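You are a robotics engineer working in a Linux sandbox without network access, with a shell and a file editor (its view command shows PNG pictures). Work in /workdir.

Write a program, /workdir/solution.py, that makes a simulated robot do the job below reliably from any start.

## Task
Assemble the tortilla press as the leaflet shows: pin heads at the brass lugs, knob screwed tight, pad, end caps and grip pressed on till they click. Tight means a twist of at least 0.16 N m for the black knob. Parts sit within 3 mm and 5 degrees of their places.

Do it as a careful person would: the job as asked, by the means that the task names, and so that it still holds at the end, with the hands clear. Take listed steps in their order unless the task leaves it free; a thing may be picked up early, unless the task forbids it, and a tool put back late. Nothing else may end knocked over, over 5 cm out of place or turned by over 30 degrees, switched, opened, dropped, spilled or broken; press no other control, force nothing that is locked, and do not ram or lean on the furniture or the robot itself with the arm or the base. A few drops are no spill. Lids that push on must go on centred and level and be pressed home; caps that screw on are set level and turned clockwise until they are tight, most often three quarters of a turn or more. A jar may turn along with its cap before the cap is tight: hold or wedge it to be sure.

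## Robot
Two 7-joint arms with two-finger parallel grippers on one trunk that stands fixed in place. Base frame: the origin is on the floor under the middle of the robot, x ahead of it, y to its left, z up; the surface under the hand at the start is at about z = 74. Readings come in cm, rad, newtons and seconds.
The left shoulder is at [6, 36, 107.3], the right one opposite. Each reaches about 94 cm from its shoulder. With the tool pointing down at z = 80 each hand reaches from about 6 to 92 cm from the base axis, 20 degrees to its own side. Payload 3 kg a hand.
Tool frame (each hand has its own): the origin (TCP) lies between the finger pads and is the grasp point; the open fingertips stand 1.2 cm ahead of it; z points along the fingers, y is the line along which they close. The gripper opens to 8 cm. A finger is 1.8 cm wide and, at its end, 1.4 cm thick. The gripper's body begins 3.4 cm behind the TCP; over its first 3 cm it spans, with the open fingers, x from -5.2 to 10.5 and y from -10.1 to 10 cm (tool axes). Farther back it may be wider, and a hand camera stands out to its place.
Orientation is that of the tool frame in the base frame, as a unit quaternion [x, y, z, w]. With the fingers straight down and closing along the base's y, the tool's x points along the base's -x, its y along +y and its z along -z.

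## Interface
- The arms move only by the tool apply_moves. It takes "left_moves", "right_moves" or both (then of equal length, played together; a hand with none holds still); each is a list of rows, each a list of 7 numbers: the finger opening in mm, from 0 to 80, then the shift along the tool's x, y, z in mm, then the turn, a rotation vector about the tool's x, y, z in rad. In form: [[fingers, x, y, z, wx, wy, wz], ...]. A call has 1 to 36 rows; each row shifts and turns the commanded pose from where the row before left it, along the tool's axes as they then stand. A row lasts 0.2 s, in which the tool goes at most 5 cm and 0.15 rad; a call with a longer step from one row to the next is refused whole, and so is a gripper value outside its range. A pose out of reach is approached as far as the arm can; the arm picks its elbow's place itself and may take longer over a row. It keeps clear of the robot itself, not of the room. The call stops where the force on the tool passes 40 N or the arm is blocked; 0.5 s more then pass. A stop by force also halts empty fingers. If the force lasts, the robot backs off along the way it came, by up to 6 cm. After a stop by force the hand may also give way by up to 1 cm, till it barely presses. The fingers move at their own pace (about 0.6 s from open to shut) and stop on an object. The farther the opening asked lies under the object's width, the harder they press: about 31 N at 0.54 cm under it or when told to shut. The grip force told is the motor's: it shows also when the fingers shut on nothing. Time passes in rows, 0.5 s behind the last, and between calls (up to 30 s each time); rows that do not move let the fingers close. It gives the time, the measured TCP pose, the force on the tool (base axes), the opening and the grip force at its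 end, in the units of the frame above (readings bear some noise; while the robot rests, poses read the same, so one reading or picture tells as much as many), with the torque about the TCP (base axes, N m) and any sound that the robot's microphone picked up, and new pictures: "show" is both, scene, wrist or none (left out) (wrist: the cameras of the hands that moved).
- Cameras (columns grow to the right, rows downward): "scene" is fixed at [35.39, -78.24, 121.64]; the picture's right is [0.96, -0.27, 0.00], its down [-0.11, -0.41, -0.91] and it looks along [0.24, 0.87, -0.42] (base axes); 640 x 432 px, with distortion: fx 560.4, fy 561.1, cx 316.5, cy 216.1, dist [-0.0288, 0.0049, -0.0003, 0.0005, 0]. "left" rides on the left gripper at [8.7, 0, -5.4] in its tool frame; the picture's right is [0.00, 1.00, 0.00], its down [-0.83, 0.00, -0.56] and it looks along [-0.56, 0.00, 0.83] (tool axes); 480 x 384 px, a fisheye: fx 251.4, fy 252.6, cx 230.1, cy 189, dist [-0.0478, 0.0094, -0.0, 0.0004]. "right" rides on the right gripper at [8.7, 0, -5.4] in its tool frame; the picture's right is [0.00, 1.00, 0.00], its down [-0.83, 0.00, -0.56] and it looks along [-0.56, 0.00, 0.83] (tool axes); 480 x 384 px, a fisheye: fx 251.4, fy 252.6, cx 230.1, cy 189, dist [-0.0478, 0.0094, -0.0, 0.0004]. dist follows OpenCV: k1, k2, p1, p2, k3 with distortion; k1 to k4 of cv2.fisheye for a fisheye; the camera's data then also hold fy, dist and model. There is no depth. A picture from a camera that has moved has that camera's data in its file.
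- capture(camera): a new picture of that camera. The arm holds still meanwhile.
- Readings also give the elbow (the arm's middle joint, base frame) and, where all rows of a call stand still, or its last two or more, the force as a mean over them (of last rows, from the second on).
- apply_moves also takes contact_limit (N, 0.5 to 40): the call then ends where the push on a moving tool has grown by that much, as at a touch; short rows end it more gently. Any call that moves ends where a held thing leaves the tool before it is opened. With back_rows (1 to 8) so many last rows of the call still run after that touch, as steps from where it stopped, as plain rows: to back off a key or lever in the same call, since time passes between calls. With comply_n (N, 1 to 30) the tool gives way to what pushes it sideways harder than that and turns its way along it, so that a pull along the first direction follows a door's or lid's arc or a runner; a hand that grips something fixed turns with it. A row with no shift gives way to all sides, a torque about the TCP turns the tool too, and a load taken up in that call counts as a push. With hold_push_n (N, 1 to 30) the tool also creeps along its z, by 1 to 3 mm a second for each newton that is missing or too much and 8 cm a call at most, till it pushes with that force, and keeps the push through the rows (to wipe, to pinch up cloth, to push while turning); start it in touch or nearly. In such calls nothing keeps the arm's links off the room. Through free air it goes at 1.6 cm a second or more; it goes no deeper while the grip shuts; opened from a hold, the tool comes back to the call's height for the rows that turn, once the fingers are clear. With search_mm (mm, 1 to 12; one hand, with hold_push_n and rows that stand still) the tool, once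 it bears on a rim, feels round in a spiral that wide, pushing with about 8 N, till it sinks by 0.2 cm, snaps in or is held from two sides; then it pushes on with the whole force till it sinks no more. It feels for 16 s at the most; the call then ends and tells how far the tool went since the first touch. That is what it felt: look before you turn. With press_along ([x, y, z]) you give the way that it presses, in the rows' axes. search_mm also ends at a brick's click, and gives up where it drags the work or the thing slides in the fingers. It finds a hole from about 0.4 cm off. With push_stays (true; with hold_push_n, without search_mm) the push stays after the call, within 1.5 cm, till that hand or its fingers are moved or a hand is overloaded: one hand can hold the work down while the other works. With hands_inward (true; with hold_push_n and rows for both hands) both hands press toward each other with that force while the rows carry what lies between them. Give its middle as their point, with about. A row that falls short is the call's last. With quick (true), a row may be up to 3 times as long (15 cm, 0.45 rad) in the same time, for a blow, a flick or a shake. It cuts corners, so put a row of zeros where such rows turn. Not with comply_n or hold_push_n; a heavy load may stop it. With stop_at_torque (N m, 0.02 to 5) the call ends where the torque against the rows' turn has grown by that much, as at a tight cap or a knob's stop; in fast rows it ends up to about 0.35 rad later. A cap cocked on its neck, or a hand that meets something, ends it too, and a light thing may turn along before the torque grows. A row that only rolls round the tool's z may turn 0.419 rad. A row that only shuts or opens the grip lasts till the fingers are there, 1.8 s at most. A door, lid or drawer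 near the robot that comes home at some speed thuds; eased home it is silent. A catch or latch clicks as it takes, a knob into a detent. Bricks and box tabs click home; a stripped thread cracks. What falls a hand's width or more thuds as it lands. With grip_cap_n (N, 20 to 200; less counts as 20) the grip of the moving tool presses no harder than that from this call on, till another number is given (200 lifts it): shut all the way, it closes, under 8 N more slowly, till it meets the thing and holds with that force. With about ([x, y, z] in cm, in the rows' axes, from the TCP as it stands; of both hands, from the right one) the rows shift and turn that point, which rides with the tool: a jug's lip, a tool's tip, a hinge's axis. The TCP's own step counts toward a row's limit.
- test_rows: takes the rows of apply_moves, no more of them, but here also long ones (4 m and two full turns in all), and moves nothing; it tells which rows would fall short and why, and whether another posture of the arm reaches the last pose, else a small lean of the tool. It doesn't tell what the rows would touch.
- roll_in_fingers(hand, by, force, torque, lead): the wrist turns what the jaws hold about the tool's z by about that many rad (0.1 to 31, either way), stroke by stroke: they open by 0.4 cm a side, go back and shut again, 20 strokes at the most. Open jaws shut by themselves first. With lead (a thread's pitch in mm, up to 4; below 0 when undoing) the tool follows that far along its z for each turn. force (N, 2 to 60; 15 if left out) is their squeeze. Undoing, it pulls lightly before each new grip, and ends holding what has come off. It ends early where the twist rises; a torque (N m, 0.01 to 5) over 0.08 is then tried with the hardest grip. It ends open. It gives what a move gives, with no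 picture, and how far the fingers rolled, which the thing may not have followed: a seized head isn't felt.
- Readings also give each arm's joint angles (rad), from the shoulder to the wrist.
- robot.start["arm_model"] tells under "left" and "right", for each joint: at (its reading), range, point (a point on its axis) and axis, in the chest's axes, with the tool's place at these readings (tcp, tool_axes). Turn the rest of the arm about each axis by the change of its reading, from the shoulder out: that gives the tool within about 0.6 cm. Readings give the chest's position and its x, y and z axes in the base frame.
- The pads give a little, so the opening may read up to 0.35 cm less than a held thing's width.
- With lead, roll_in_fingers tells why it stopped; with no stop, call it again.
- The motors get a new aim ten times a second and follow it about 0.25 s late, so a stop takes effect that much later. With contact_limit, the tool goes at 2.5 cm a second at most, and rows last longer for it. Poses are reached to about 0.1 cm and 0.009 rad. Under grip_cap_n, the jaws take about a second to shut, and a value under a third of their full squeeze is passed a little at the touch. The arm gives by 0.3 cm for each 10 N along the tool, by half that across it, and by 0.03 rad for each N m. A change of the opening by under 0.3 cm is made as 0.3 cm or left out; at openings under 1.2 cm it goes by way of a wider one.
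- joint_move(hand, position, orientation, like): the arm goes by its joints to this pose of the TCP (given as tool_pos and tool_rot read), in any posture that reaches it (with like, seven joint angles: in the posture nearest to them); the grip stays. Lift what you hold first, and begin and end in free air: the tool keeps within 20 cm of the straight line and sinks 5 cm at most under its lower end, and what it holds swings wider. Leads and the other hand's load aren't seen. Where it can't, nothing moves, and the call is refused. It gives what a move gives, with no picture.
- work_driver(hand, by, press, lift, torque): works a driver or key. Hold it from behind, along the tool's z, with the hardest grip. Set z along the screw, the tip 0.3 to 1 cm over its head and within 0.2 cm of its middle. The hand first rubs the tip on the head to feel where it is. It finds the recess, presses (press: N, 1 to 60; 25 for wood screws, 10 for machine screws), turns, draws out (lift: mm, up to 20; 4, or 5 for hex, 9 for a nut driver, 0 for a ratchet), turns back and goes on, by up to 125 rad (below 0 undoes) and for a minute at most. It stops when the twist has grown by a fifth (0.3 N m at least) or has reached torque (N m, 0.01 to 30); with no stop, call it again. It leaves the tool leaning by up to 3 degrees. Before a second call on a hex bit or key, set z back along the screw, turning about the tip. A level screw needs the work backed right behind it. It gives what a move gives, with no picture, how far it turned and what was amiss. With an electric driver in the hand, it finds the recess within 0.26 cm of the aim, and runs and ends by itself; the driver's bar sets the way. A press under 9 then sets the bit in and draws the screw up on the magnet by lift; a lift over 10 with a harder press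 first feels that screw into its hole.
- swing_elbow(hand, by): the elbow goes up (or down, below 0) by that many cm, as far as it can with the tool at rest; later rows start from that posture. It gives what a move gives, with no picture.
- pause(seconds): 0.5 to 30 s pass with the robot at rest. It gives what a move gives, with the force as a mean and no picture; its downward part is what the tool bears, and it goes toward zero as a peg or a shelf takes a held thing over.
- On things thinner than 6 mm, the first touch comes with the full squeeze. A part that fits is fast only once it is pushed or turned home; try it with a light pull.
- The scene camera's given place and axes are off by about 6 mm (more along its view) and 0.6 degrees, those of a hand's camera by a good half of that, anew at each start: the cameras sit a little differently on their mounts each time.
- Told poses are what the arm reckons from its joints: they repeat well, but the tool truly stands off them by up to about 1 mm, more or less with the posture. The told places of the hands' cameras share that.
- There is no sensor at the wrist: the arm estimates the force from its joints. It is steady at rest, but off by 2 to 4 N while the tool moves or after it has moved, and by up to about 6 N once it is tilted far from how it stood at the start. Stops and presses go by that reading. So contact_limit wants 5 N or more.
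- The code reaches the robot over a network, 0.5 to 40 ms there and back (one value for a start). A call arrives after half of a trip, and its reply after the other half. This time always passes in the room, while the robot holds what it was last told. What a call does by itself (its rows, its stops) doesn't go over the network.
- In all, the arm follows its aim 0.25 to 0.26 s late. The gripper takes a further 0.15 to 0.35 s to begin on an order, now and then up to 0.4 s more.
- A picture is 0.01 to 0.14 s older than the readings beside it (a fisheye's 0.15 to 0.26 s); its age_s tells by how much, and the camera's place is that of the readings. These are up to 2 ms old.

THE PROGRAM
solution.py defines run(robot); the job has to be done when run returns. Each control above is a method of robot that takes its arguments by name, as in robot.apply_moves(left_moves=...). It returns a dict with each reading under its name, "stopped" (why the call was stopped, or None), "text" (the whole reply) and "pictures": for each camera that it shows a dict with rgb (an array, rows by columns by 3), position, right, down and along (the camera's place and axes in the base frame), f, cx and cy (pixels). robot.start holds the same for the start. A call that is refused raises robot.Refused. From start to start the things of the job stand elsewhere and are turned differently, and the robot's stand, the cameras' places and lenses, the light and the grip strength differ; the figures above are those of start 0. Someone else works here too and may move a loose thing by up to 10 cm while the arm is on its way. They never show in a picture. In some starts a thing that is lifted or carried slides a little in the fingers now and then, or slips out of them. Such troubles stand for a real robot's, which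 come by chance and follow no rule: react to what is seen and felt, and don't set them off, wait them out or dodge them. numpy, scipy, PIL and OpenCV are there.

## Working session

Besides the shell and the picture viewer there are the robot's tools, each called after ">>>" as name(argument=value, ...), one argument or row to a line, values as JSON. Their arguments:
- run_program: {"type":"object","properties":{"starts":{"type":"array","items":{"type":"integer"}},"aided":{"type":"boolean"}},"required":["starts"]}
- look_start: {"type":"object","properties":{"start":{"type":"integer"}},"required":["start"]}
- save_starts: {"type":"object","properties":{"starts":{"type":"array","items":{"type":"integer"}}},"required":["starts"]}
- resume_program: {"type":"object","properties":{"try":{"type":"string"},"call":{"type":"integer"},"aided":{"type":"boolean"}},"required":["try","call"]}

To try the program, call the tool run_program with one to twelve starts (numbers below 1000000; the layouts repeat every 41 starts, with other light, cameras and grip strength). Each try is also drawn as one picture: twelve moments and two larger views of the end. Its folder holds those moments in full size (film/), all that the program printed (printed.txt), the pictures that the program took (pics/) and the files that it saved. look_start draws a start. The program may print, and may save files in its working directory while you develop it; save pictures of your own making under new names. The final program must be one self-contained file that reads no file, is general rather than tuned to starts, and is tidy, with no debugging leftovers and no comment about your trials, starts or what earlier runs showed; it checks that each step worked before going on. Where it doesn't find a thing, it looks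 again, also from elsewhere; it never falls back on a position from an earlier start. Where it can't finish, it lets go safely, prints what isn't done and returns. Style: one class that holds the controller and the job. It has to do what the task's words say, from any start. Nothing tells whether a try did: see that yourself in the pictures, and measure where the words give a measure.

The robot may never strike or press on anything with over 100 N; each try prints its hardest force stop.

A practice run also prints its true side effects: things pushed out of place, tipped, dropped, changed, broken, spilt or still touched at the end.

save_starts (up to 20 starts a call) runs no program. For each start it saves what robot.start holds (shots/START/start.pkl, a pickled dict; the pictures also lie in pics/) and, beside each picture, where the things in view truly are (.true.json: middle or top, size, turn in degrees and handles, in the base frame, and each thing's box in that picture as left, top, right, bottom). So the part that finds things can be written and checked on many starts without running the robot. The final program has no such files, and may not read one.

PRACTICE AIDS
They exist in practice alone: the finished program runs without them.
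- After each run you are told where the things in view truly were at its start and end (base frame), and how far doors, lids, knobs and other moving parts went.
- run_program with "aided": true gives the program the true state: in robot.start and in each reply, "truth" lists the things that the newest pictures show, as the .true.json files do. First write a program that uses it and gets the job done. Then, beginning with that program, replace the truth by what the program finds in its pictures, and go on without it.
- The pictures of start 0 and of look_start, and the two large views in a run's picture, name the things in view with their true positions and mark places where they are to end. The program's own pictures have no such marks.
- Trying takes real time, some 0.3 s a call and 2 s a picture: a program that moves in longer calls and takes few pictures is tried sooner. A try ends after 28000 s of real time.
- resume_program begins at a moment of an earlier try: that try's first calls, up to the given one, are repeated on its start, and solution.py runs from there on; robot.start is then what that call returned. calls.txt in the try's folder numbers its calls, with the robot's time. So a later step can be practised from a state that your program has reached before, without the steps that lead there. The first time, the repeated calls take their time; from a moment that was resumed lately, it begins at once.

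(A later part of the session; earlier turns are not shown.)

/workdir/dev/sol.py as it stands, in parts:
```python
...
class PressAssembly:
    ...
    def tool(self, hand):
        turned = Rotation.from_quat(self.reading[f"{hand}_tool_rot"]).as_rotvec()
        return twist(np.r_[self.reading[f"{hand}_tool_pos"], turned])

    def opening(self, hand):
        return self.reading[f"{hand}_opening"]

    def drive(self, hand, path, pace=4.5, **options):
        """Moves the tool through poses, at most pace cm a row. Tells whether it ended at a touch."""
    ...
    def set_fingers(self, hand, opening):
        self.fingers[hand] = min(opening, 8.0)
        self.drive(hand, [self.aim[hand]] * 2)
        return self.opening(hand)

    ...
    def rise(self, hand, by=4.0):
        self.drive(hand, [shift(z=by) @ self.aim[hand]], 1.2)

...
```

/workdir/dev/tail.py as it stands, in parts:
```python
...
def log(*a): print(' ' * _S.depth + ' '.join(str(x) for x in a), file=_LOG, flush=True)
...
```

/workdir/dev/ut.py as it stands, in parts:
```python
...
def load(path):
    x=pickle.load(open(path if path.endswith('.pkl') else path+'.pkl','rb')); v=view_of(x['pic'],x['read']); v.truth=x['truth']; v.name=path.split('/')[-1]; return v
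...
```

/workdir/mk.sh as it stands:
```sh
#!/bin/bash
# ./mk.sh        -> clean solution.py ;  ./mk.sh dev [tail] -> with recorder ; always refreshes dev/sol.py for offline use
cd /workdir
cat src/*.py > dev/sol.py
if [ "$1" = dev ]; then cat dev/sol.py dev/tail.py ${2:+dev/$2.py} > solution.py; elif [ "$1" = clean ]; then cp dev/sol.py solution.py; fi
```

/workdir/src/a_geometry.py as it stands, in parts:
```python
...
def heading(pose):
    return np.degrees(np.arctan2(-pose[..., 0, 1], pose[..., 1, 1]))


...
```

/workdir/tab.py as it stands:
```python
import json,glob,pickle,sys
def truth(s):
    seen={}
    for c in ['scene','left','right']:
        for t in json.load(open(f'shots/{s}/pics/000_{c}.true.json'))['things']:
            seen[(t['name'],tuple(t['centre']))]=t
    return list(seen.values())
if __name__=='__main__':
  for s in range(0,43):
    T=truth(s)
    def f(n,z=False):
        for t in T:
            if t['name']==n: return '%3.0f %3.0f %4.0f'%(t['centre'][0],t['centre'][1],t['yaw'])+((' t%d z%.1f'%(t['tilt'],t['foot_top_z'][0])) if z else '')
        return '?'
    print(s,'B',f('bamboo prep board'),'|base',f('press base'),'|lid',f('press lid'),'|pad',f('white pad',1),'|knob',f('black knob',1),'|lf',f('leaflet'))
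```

View /workdir/runs/020_start38/film.png

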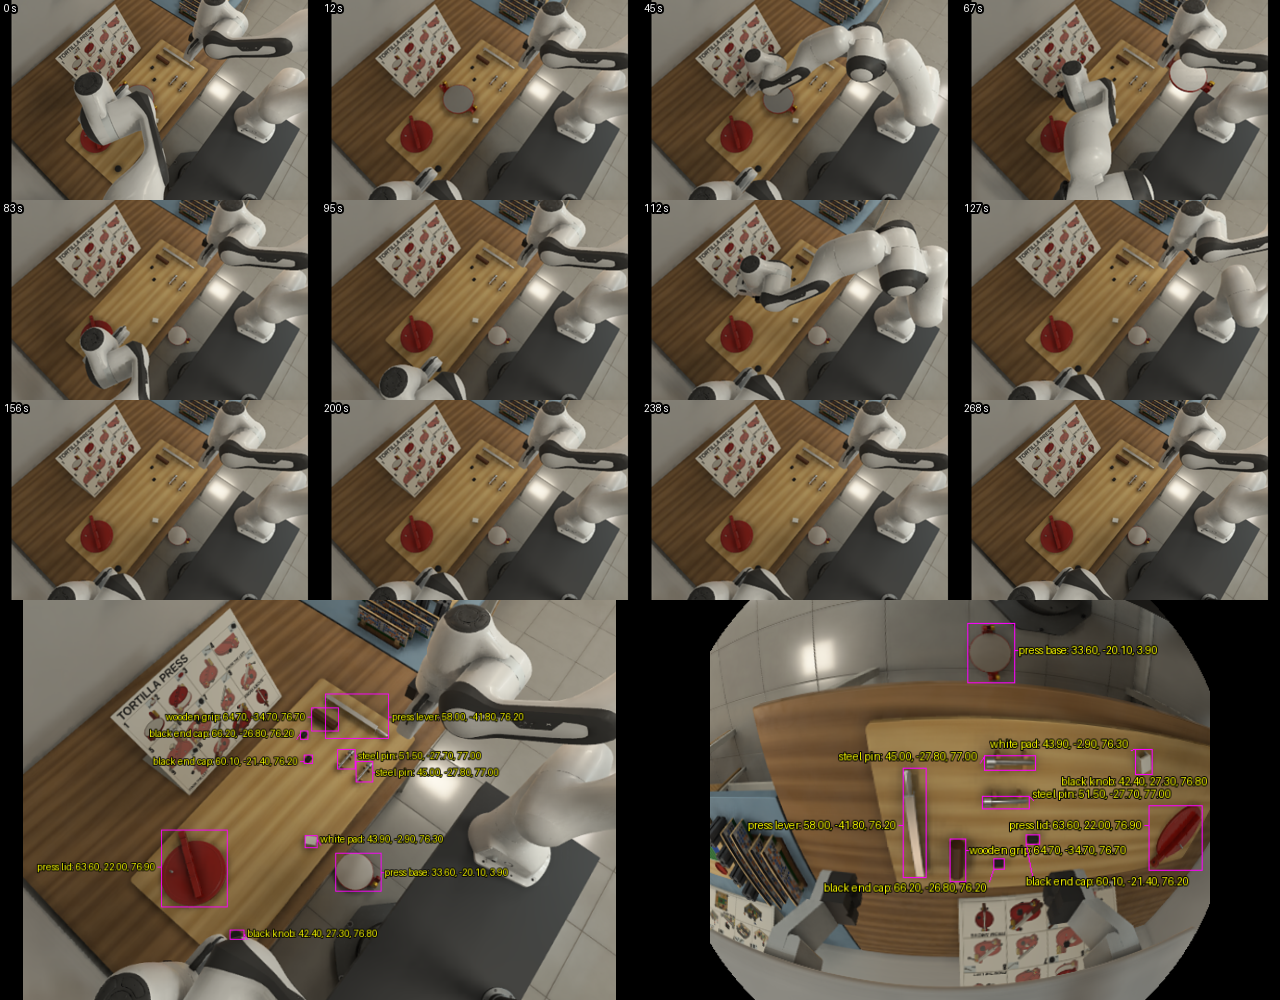

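```bash
cd /workdir; head -40 runs/020_start38/calls.txt | cut -c1-220; cat runs/020_start38/printed.txt | head -30; cat dev/ut.py
```

```text
1 3.3 s apply_moves
2 5.4 s apply_moves
3 6.5 s apply_moves
4 8.7 s apply_moves
5 9.8 s apply_moves
6 11.9 s apply_moves
7 13.8 s apply_moves
8 14.9 s apply_moves
9 38.4 s apply_moves
10 39.5 s apply_moves
11 40.5 s apply_moves
12 42.8 s apply_moves
13 44.6 s apply_moves
14 53.7 s apply_moves
15 54.8 s apply_moves
16 56.4 s apply_moves
17 57.7 s apply_moves
18 61.6 s apply_moves
19 67.4 s apply_moves
20 68.5 s apply_moves
21 75.4 s apply_moves
22 76.5 s apply_moves
23 79.3 s apply_moves
24 80.4 s apply_moves
25 82.7 s apply_moves
26 83.8 s apply_moves
27 86.4 s apply_moves
28 88.5 s apply_moves
29 90.3 s apply_moves
30 92.2 s apply_moves
31 93.4 s apply_moves
32 95.2 s apply_moves
33 96.5 s apply_moves
34 97.7 s joint_move
35 105.9 s apply_moves
36 106.8 s apply_moves
37 108.0 s apply_moves
38 111.9 s apply_moves
39 113.0 s apply_moves
40 117.0 s apply_moves
Not finished, as the base is nowhere to be seen.
setbacks: ['the left arm was held up', 'the left arm was held up', 'the left arm was held up', 'the left arm was held up', 'the left arm was held up', 'the left arm was held up', 'the base is nowhere to be seen']
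import sys,pickle,glob,time,json
sys.path.insert(0,'/workdir/dev'); sys.path.insert(0,'/workdir')
from sol import *
np.set_printoptions(precision=2,suppress=True,linewidth=170)
def toolpose(r,h):
    T=np.eye(4); T[:3,3]=r[h+'_tool_pos']; T[:3,:3]=Rotation.from_quat(r[h+'_tool_rot']).as_matrix(); return T
def view_of(pic,r,mount=np.eye(4)):
    h=min(('left','right'),key=lambda h:norm(np.array(r[h+'_tool_pos'])-pic['position']))
    T=toolpose(r,h); v=make_view(pic,mount,[(finger_shape(r[h+"_opening"]),T)],h); v.rgb=pic['rgb']; v.hand=h; v.tool=T; v.opening=r[h+'_opening']; return v
def load(path):
    x=pickle.load(open(path if path.endswith('.pkl') else path+'.pkl','rb')); v=view_of(x['pic'],x['read']); v.truth=x['truth']; v.name=path.split('/')[-1]; return v
def start_views(s):
    r=pickle.load(open(f'/workdir/shots/{s}/start.pkl','rb')); vs=[view_of(r['pictures'][h],r) for h in('left','right')]
    for v in vs: v.name=f'{s}{v.hand[0]}'
    return vs
def tile(v,uvs,size=(480,384),crop=True,label='',pad=24,gamma=.7):
    cols=[(0,255,0),(255,0,255),(0,255,255),(255,255,0)]
    if not isinstance(uvs,list): uvs=[uvs]
    al=np.vstack(uvs[:1]) if uvs else np.zeros((0,2)); al=al[(al[:,0]>0)&(al[:,0]<480)&(al[:,1]>0)&(al[:,1]<384)]
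    if crop and len(al)>1: c=(al.min(0)+al.max(0))/2; k=(np.array(size)/(al.max(0)-al.min(0)+pad)).min()
    else: c=np.array([240,192]); k=size[0]/480
    A=np.array([[-k,0,size[0]/2+k*c[0]],[0,-k,size[1]/2+k*c[1]]])
    t=cv2.warpAffine((255*(v.rgb/255.)**gamma).astype(np.uint8),A,size,flags=cv2.INTER_CUBIC)
    for i,uv in enumerate(uvs):
        for u in uv@A[:,:2].T+A[:,2]:
            x,y=int(round(u[0])),int(round(u[1]))
            if 0<=x<size[0]-1 and 0<=y<size[1]-1: t[y:y+1+(k>2),x:x+1+(k>2)]=cols[i%4]
    cv2.putText(t,(getattr(v,'name','')+' '+label),(3,13),0,.42,(255,255,0)); return t
def sheet(tiles,cols,out='/workdir/m0.png'):
    tiles=list(tiles)
    while len(tiles)%cols: tiles.append(tiles[0]*0)
    cv2.imwrite(out,np.vstack([np.hstack(tiles[i:i+cols]) for i in range(0,len(tiles),cols)])[...,::-1])
import os; os.chdir('/workdir')
from tab import truth
NAMES={'board':'bamboo prep board','base':'press base','lid':'press lid','lever':'press lever','grip':'wooden grip','knob':'black knob','pad':'white pad','pin':'steel pin','cap':'black end cap'}
def things(T,name): return [t for t in T if t['name']==NAMES[name]]
def err(name,pose,T):
    """error of the centre and of yaw against the nearest true thing"""
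    c=carry(pose,KINDS[name].shape.centre); ts=things(T,name)
    if not ts: return None,None,None
    t=min(ts,key=lambda t:norm(c-t['centre'])); ax=pose[:3,0]
    return c-t['centre'],(np.degrees(np.arctan2(ax[1],ax[0]))-t['yaw']-90+180)%360-180,t
def restof(name,pose): return int(np.argmax([r[2,:3]@pose[2,:3] for r in KINDS[name].rests]))
def true_pose(name,t):
    K=KINDS[name]; P=turn(Z,t['yaw']+90); c=carry(P,K.shape.centre); P=shift(*(np.array(t['centre'])-c))@P
    if name in('base','board','lid'): P[2,3]=BOARD
    return P
def true_world(s):
    T=truth(s); w={n:[true_pose(n,t) for t in things(T,n)] for n in NAMES}
    loose=[SimpleNamespace(name=n,kind=KINDS[n],pose=p) for n in w if n not in('board','base') for p in w[n]]
    return w['board'][0],w['base'][0],loose
```

```bash
cd /workdir; cat > dev/x1.py <<'E'

def dev_run(job):
    r = job.robot; job.fingers['right'] = 0
    def snapshot(tag):
        job.drive('right', [job.aim['right']] * 3, show='both')
        t = [t for t in job.reading['truth'] if t['name'] == 'press base']
        log(tag, job.reading['right_tool_pos'], heading(job.tool('right')), job.reading['right_contact_force'], job.reading['right_ft_torque'], job.opening('right'), job.reading['right_finger_force'], [(x['centre'], x['yaw'], x['tilt']) for x in t])
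    snapshot('held')
    job.set_fingers('right', 5.0); snapshot('open')
    job.rise('right', 1); snapshot('up1')
    job.rise('right', 1.5); snapshot('up2.5')
    job.set_fingers('right', 7.0); snapshot('open7')
E
./mk.sh dev x1
```

```text
(no output)
```

>>> resume_program(
  try="020_start38",
  call=15,
  aided=true,
)

```text
start 38: the program ran to its end; ended at 65 s after 9 calls; force stops 0; side effects: none; picture: runs/021_start38/film.png
truly, at the start (base frame, cm): press base middle [58.7, -6.3, 79.3], turned -89.0 degrees; press lid middle [63.6, 22.1, 76.9], turned 60.0 degrees; press lever middle [57.7, -41.8, 76.2], turned -89.0 degrees; steel pin middle [44.5, -27.8, 77.0], turned -179.0 degrees; steel pin middle [51.0, -27.7, 77.0], turned -179.0 degrees; white pad middle [43.8, -2.9, 76.3], turned 119.0 degrees; black knob middle [42.4, 27.3, 76.8], turned 28.0 degrees; wooden grip middle [64.4, -34.8, 76.7], turned -89.0 degrees; black end cap middle [59.9, -21.4, 76.2], turned 90.0 degrees; black end cap middle [66.0, -26.8, 76.2], turned 90.0 degrees; bamboo prep board middle [56.7, -6.4, 75.5], turned -89.0 degrees
truly, at the end (base frame, cm): press base middle [59.3, 0.9, 79.3], turned -45.0 degrees; press lid middle [63.6, 22.1, 76.9], turned 60.0 degrees; press lever middle [57.7, -41.8, 76.2], turned -89.0 degrees; steel pin middle [44.5, -27.8, 77.0], turned -179.0 degrees; steel pin middle [51.0, -27.7, 77.0], turned -179.0 degrees; white pad middle [43.8, -2.9, 76.3], turned 119.0 degrees; black knob middle [42.4, 27.3, 76.8], turned 28.0 degrees; wooden grip middle [64.4, -34.8, 76.7], turned -89.0 degrees; black end cap middle [59.9, -21.4, 76.2], turned 91.0 degrees; black end cap middle [66.0, -26.8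, 76.2], turned 91.0 degrees; bamboo prep board middle [56.8, -6.4, 75.5], turned -89.0 degrees; leaflet middle [89.9, -12.5, 87.3], turned -88.0 degrees
setbacks: []
```

```bash
cd /workdir; cat runs/021_start38/log.txt; ls runs/021_start38/pics | head -30; cat dev/mont.py
```

```text
held [66.86, 8.49, 81.87] 45.28384088860761 [-1.3, 3.7, -3.3] [-0.27, -0.18, -0.41] 4.3 25.6 [([59.3, 0.9, 79.3], -45.0, 0)]
fingers r 5.0 4.99
open [66.86, 8.47, 81.88] 45.17800776345458 [0.3, -0.7, -1.4] [0.2, 0.02, -0.09] 4.99 0.0 [([59.3, 0.9, 79.3], -45.0, 0)]
up1 [66.76, 8.42, 82.56] 45.6450813055802 [0.6, 0.1, -1.0] [0.1, 0.1, -0.11] 4.99 0.1 [([59.3, 0.9, 79.3], -45.0, 0)]
up2.5 [66.76, 8.42, 84.07] 45.6450813055802 [-0.9, 0.6, -1.3] [0.1, -0.13, -0.11] 4.99 0.1 [([59.3, 0.9, 79.3], -45.0, 0)]
fingers r 7.0 7.0
open7 [66.76, 8.42, 84.07] 45.6450813055802 [-1.0, 0.6, -1.4] [0.1, -0.13, -0.12] 7.0 0.1 [([59.3, 0.9, 79.3], -45.0, 0)]
calls 9 views 0 clock 65.1 real 51
022_right.json
022_right.png
022_scene.json
022_scene.png
024_right.json
024_right.png
024_scene.json
024_scene.png
026_right.json
026_right.png
026_scene.json
026_scene.png
028_right.json
028_right.png
028_scene.json
028_scene.png
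030_right.json
030_right.png
030_scene.json
030_scene.png
import sys
from PIL import Image, ImageDraw
# usage: mont.py dir cols scale crop(w,h) names...
d=sys.argv[1]; cols=int(sys.argv[2]); sc=float(sys.argv[3]); w,h=map(int,sys.argv[4].split(',')); names=sys.argv[5:]
W,H=int(w*sc),int(h*sc)
M=Image.new('RGB',(W*cols,H*((len(names)+cols-1)//cols)))
for k,n in enumerate(names):
    im=Image.open(f'{d}/{n}.png')
    cx,cy=(230,189) if w<480 else (im.width//2,im.height//2)
    im=im.crop((cx-w//2,cy-h//2,cx+w//2,cy+h//2))
    if 'scene' not in n: im=im.rotate(180)
    im=im.resize((W,H),Image.LANCZOS); ImageDraw.Draw(im).text((4,4),n,fill=(0,255,0))
    M.paste(im,((k%cols)*W,(k//cols)*H))
M.save('/workdir/m0.png')
```

```bash
cd /workdir; ls runs/020_start38/film runs/020_start38/pics | head -40; python3 - <<'E'
import pickle,cv2,numpy as np
ims=[]
for n in (6,7,8):
    x=pickle.load(open(f'runs/020_start38/v{n:03d}.pkl','rb'))
    r=x['read']; print(n,r['clock'],r['right_tool_pos'],r['right_opening'],r['right_finger_force'],r['right_contact_force'],r['left_tool_pos'],r['left_joint angles'],r['left_elbow'],[(t['centre'],t['yaw'],t['tilt']) for t in x['truth'] if t['name']=='press base'])
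E
```

```text
runs/020_start38/film:
00_0s.png
01_12s.png
02_45s.png
03_67s.png
04_83s.png
05_95s.png
06_112s.png
07_127s.png
08_156s.png
09_200s.png
10_238s.png
11_268s.png

runs/020_start38/pics:
000_left.json
000_left.png
000_right.json
000_right.png
000_scene.json
000_scene.png
004_left.json
004_left.png
006_left.json
006_left.png
010_right.json
010_right.png
013_right.json
013_right.png
027_left.json
027_left.png
030_left.json
030_left.png
032_left.json
032_left.png
035_left.json
035_left.png
049_right.json
049_right.png
052_right.json
6 39.5 [69.16, -6.67, 89.18] 6.3 0.0 [-1.3, -0.9, -0.9] [37.92, 35.96, 102.94] [0.145, -0.7, -0.145, 2.819, -0.11, 1.019, 0.093] [-7.8, 39.22, 136.69] [([58.7, -6.3, 79.3], -89.0, 0)]
7 68.5 [38.4, -35.67, 104.53] 4.99 0.2 [-0.6, 0.8, -11.4] [59.54, 1.07, 91.44] [0.546, 0.456, 0.033, 1.859, -0.017, 0.829, -1.765] [23.98, 24.69, 132.12] [([27.8, -35.3, 101.8], -90.0, 1)]
8 76.5 [38.42, -35.64, 104.84] 4.99 0.0 [-1.2, -0.4, -0.7] [59.51, 1.12, 91.52] [1.047, 0.51, -0.513, 1.859, 0.321, 0.852, 1.161] [20.41, 19.3, 131.41] [([33.6, -20.1, 3.9], 99.0, 0)]
```

```bash
cd /workdir; python3 - <<'E'
from PIL import Image
a=Image.open('runs/020_start38/film/03_67s.png'); print(a.size)
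b=Image.open('runs/021_start38/pics/024_right.png').rotate(180); c=Image.open('runs/021_start38/pics/024_scene.png')
M=Image.new('RGB',(1400,900)); M.paste(a.resize((a.width*2,a.height*2),Image.LANCZOS).crop((a.width,0,a.width*2,a.height)),(0,0)); M.paste(b.crop((120,0,380,200)).resize((780,600),Image.LANCZOS),(640,0)); M.paste(c,(0,460)); M.save('m0.png')
E
```

```text
(640, 400)
```

View /workdir/m0.png

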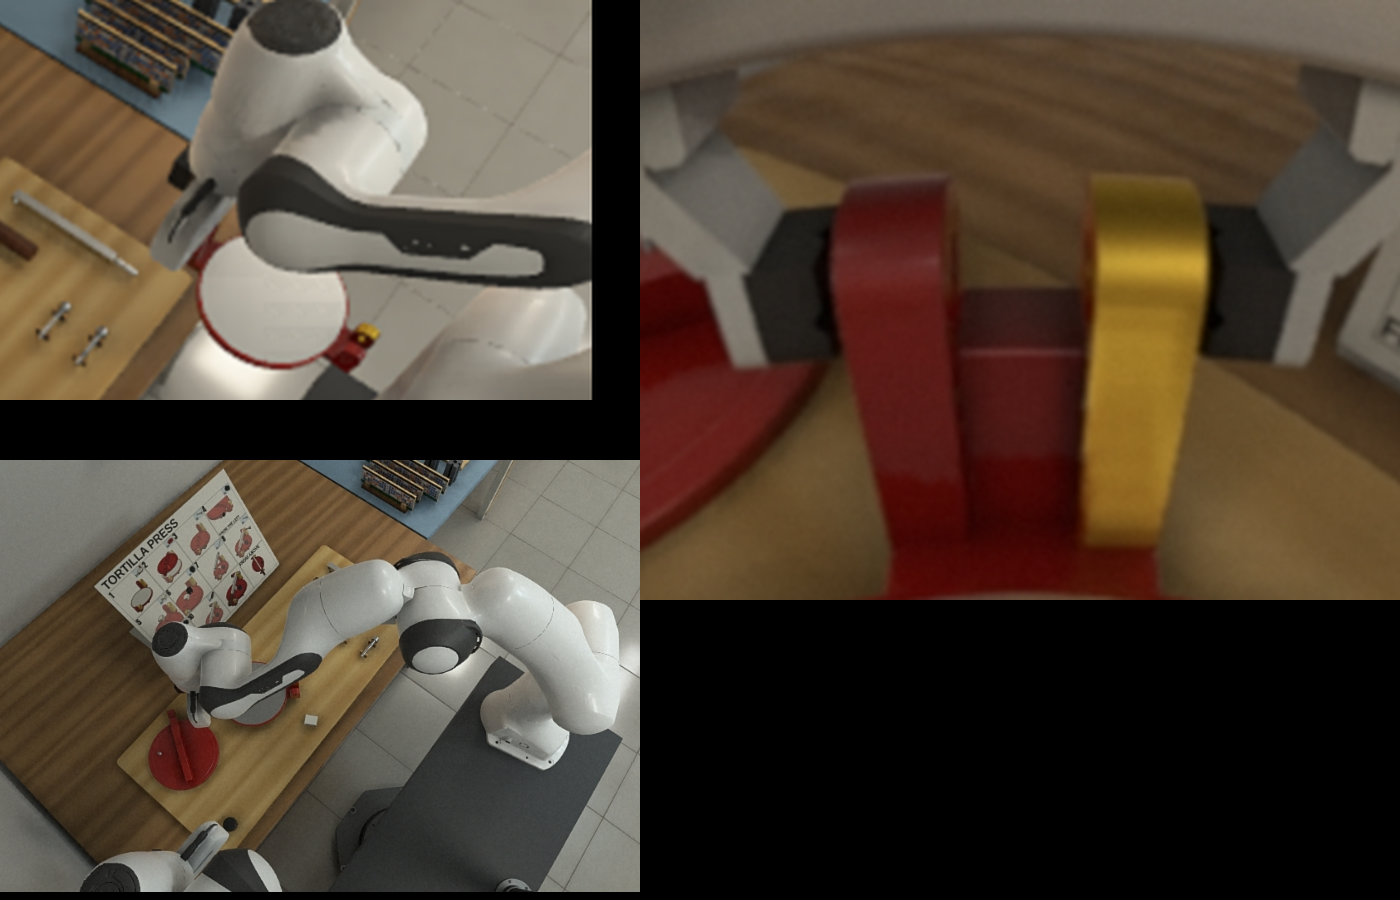

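```bash
cd /workdir; python3 - <<'E'
import pickle,cv2,numpy as np,glob
from scipy.spatial.transform import Rotation as R
np.set_printoptions(precision=2,suppress=True,linewidth=200)
for f in sorted(glob.glob('runs/020_start38/v0*.pkl')):
    x=pickle.load(open(f,'rb')); r=x['read']; h=x['state']['hand']
    m=R.from_quat(r[h+'_tool_rot']).as_matrix()
    print(f[-8:-4],h[0],np.array(r[h+'_tool_pos']),'%.0f'%np.degrees(np.arctan2(-m[0,1],m[1,1])),np.array(r[h+'_joint angles']),np.array(r[h+'_elbow']))
E
cat dev/m4.py | head -60; python3 - <<'E'
import pickle
r=pickle.load(open('/workdir/shots/38/start.pkl','rb')); 
for h in ('left','right'):
    print(h); m=r['arm_model'][h]
    print(m)
E
```

```text
v001 l [ 51.03  12.65 108.61] 0 [ 0.38 -0.13  0.1   2.18  0.01  1.09  0.47] [  9.39  33.79 139.69]
v002 r [ 44.46 -34.24 104.24] -0 [ 0.04 -0.47  0.01  2.62  0.    0.99  0.04] [ -0.91 -36.2  139.2 ]
v003 l [46.48 -3.74 94.41] 1 [ 0.54  0.23  0.24  2.14 -0.08  0.79  0.84] [ 17.69  26.72 136.31]
v004 l [45.94 22.22 94.37] 1 [ 0.29 -0.16  0.04  2.63  0.01  0.68  0.35] [  8.69  34.8  139.8 ]
v005 r [ 47.   -28.76  94.38] 1 [ 0.09 -0.18  0.08  2.65  0.02  0.68  0.14] [  8.19 -35.1  139.89]
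v006 r [69.16 -6.67 89.18] 1 [ 0.3   0.66  0.15  1.6  -0.12  0.9   0.49] [ 30.19 -27.1  127.38]
v007 l [59.54  1.07 91.44] -135 [ 0.55  0.46  0.03  1.86 -0.02  0.83 -1.76] [ 23.98  24.69 132.12]
v008 l [59.51  1.12 91.52] 45 [ 1.05  0.51 -0.51  1.86  0.32  0.85  1.16] [ 20.41  19.3  131.41]
v009 l [46.48 -3.79 94.37] 1 [ 1.15  0.24 -0.38  2.13  0.13  0.79  0.71] [ 14.9   23.73 136.19]
v010 l [45.94 22.22 94.44] 1 [ 0.94 -0.2  -0.63  2.63 -0.18  0.69  0.48] [ 10.01  38.7  139.6 ]
v011 r [58.96  1.29 88.45] -145 [ 0.44  0.55  0.19  1.8  -0.11  0.83 -3.08] [ 26.49 -24.71 130.09]
v012 r [59.54  1.18 94.  ] 125 [ 0.67  0.45 -0.07  1.79  0.04  0.9  -1.59] [ 22.9  -23.31 132.11]
v013 r [59.5   1.19 88.9 ] 35 [ 0.9   0.56 -0.32  1.81  0.23  0.82 -0.14] [ 22.6  -19.41 130.  ]
v014 r [59.53  1.17 93.82] -55 [ 1.15  0.54 -0.61  1.78  0.37  0.94  1.34] [ 19.4  -17.9  130.98]
v015 l [46.6  -3.81 94.51] 1 [ 0.29  0.25  0.5   2.13 -0.17  0.79  0.92] [ 19.    28.   136.18]
v016 l [46.06 22.26 94.44] 1 [ 0.04 -0.17  0.3   2.62  0.08  0.69  0.29] [  8.39  33.49 139.81]
v017 r [ 46.89 -28.73  94.43] 1 [ 0.04 -0.19  0.14  2.65  0.05  0.68  0.12] [  8.08 -34.8  139.91]
v018 l [58.53 -3.52 94.34] 1 [ 0.29  0.5   0.4   1.76 -0.23  0.93  0.81] [ 25.92  26.7  131.49]
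v019 l [57.98 22.49 94.39] 1 [-0.05  0.15  0.31  2.25 -0.06  0.76  0.32] [ 18.48  34.2  137.39]
v020 r [ 58.98 -28.6   94.41] 1 [ 0.03  0.13  0.11  2.25 -0.02  0.75  0.13] [ 18.3  -34.7  137.51]
v021 l [52.56 -3.69 94.33] 59 [ 0.08  0.43  0.67  1.95 -0.33  0.89  1.96] [ 24.4   29.31 133.4 ]
v022 l [51.97 22.37 94.42] 81 [-0.24 -0.01  0.53  2.44  0.01  0.7   1.7 ] [ 13.5   33.61 139.01]
v023 r [ 52.99 -28.68  94.48] 81 [ 0.25 -0.02 -0.1   2.45 -0.    0.71 -1.26] [ 13.51 -34.91 139.09]
v024 l [52.42 -3.75 94.52] -79 [ 0.33  0.36  0.4   1.97 -0.18  0.85 -0.55] [ 22.11  26.99 134.31]
v025 l [52.02 22.4  94.4 ] -79 [ 0.03 -0.01  0.26  2.44  0.    0.71 -1.1 ] [ 13.71  33.7  138.99]
v026 r [ 52.98 -28.69  94.52] -79 [-0.2  -0.02  0.35  2.45  0.01  0.71  1.52] [ 13.5 -34.6 139.1]
from measure import *
d='/workdir/runs/007_start32'
show=[]
for n in ('fing_80_0','fing_80_1','fing_20_1'):
    x=pickle.load(open(f'{d}/{n}.pkl','rb')); p=load(d,n); r=x['read']
    T=pose(r['left_tool_pos'],Rot.from_quat(r['left_tool_rot']).as_matrix()); o=r['left_opening']/2
    C=p['C']@delta(np.array([-0.164,0.088,0.029,-0.003,0.002,0.005]))
    S=[box(-.9,.9,s*o,s*(o+1.4),-.9,.9) for s in(-1,1)]+[box(-2,2,-10,10,-8,-3.7),box(-5.2,-3,-2,2,-8,-5.5)]
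    M=build(S,step=.15); q=np.linalg.inv(C)@T
    idx,_=visible(M,np.linalg.inv(q)[:3,3]); show.append((p,project(p,tf(q,M['P'][idx]))))
overlay(show,'/workdir/m0.png',size=640)
# arm model check
def arm(h,p,R):
    s=1 if h=='left' else -1; S=np.array([6,36*s,107.3]); z=R[:,2]; P7=p-21*z; f=unit(P7-S)
    for _ in range(12):
        u=unit(f-z*(f@z)); W=P7-8.8*u; v=W-S; D=np.linalg.norm(v); v/=D; w=unit(np.array([0,0,1.])-v*v[2])
        a=np.arccos(np.clip((D*D+39.28**2-32.66**2)/(2*D*39.28),-1,1))-0.2117
        f=v*np.cos(a)-w*np.sin(a)
    q7=s*np.arctan2(u@R[:,1]*-1,-u@R[:,0])
    return D,np.arccos(f@z),q7,np.arctan2(np.cross(f,u)@np.cross(f,np.cross(np.cross(w,v),f))*0+np.cross(np.cross(f,z),np.cross(w,v))@f,np.cross(f,z)@np.cross(w,v))
for f in sorted(glob.glob(d+'/*.pkl'))[::5]+glob.glob('/workdir/runs/011_start38/cap_on*.pkl')+glob.glob('/workdir/runs/011_start38/knob_set.pkl'):
    x=pickle.load(open(f,'rb')); r=x['read']
    h=min(('left','right'),key=lambda h:np.linalg.norm(r[h+'_tool_pos']-x['pic']['position']))
    print(os.path.basename(f)[:12].ljust(12),h[0],np.round(arm(h,np.array(r[h+'_tool_pos']),Rot.from_quat(r[h+'_tool_rot']).as_matrix()),2),np.round(r[h+'_joint angles'],2)[[2,5,6,4]],np.round(r[h+'_elbow']))
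left
{'at': [0.37961, -0.13177, 0.09547, 2.18184, 0.01396, 1.09083, 0.46897], 'range': [[-2.86234, 2.86234], [-1.72788, 1.72788], [-2.86234, 2.86234], [0.10472, 3.03687], [-2.86234, 2.86234], [-0.57596, 3.12414], [-3.64774, 2.07694]], 'point': [[6.0, 36.0, 0.0], [6.0, 36.0, 0.0], [2.14, 37.54, 31.33], [9.41, 33.79, 32.41], [43.16, 16.61, 22.0], [43.16, 16.61, 22.0], [51.02, 12.64, 11.3]], 'axis': [[0.0, 0.0, -1.0], [0.3706, 0.9288, 0.0], [0.1221, -0.0487, -0.9913], [0.4567, 0.8895, 0.0125], [-0.7918, 0.4, 0.4615], [0.451, 0.8925, 0.0002], [-0.0003, -0.0001, 1.0]], 'slides': [False, False, False, False, False, False, False], 'tcp': [51.02, 12.64, 1.3], 'tool_axes': [[-1.0, -0.001, -0.0003], [-0.001, 1.0, 0.0001], [0.0003, 0.0001, -1.0]]}
right
{'at': [0.04102, -0.46827, 0.00454, 2.62253, 0.00192, 0.98768, 0.04363], 'range': [[-2.86234, 2.86234], [-1.72788, 1.72788], [-2.86234, 2.86234], [0.10472, 3.03687], [-2.86234, 2.86234], [-0.57596, 3.12414], [-3.64774, 2.07694]], 'point': [[6.0, -36.0, 0.0], [6.0, -36.0, 0.0], [-8.25, -36.58, 28.2], [-0.9, -36.25, 31.92], [35.66, -34.63, 17.65], [35.66, -34.63, 17.65], [44.45, -34.25, 6.95]], 'axis': [[0.0, 0.0, 1.0], [-0.041, 0.9992, 0.0], [-0.451, -0.0185, 0.8923], [-0.045, 0.999, -0.002], [0.8338, 0.0365, -0.5509], [-0.044, 0.999, -0.0005], [-0.0004, -0.0005, -1.0]], 'slides': [False, False, False, False, False, False, False], 'tcp': [44.44, -34.25, -3.05], 'tool_axes': [[-1.0, -0.0005, 0.0004], [-0.0005, 1.0, -0.0005], [-0.0004, -0.0005, -1.0]]}
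```

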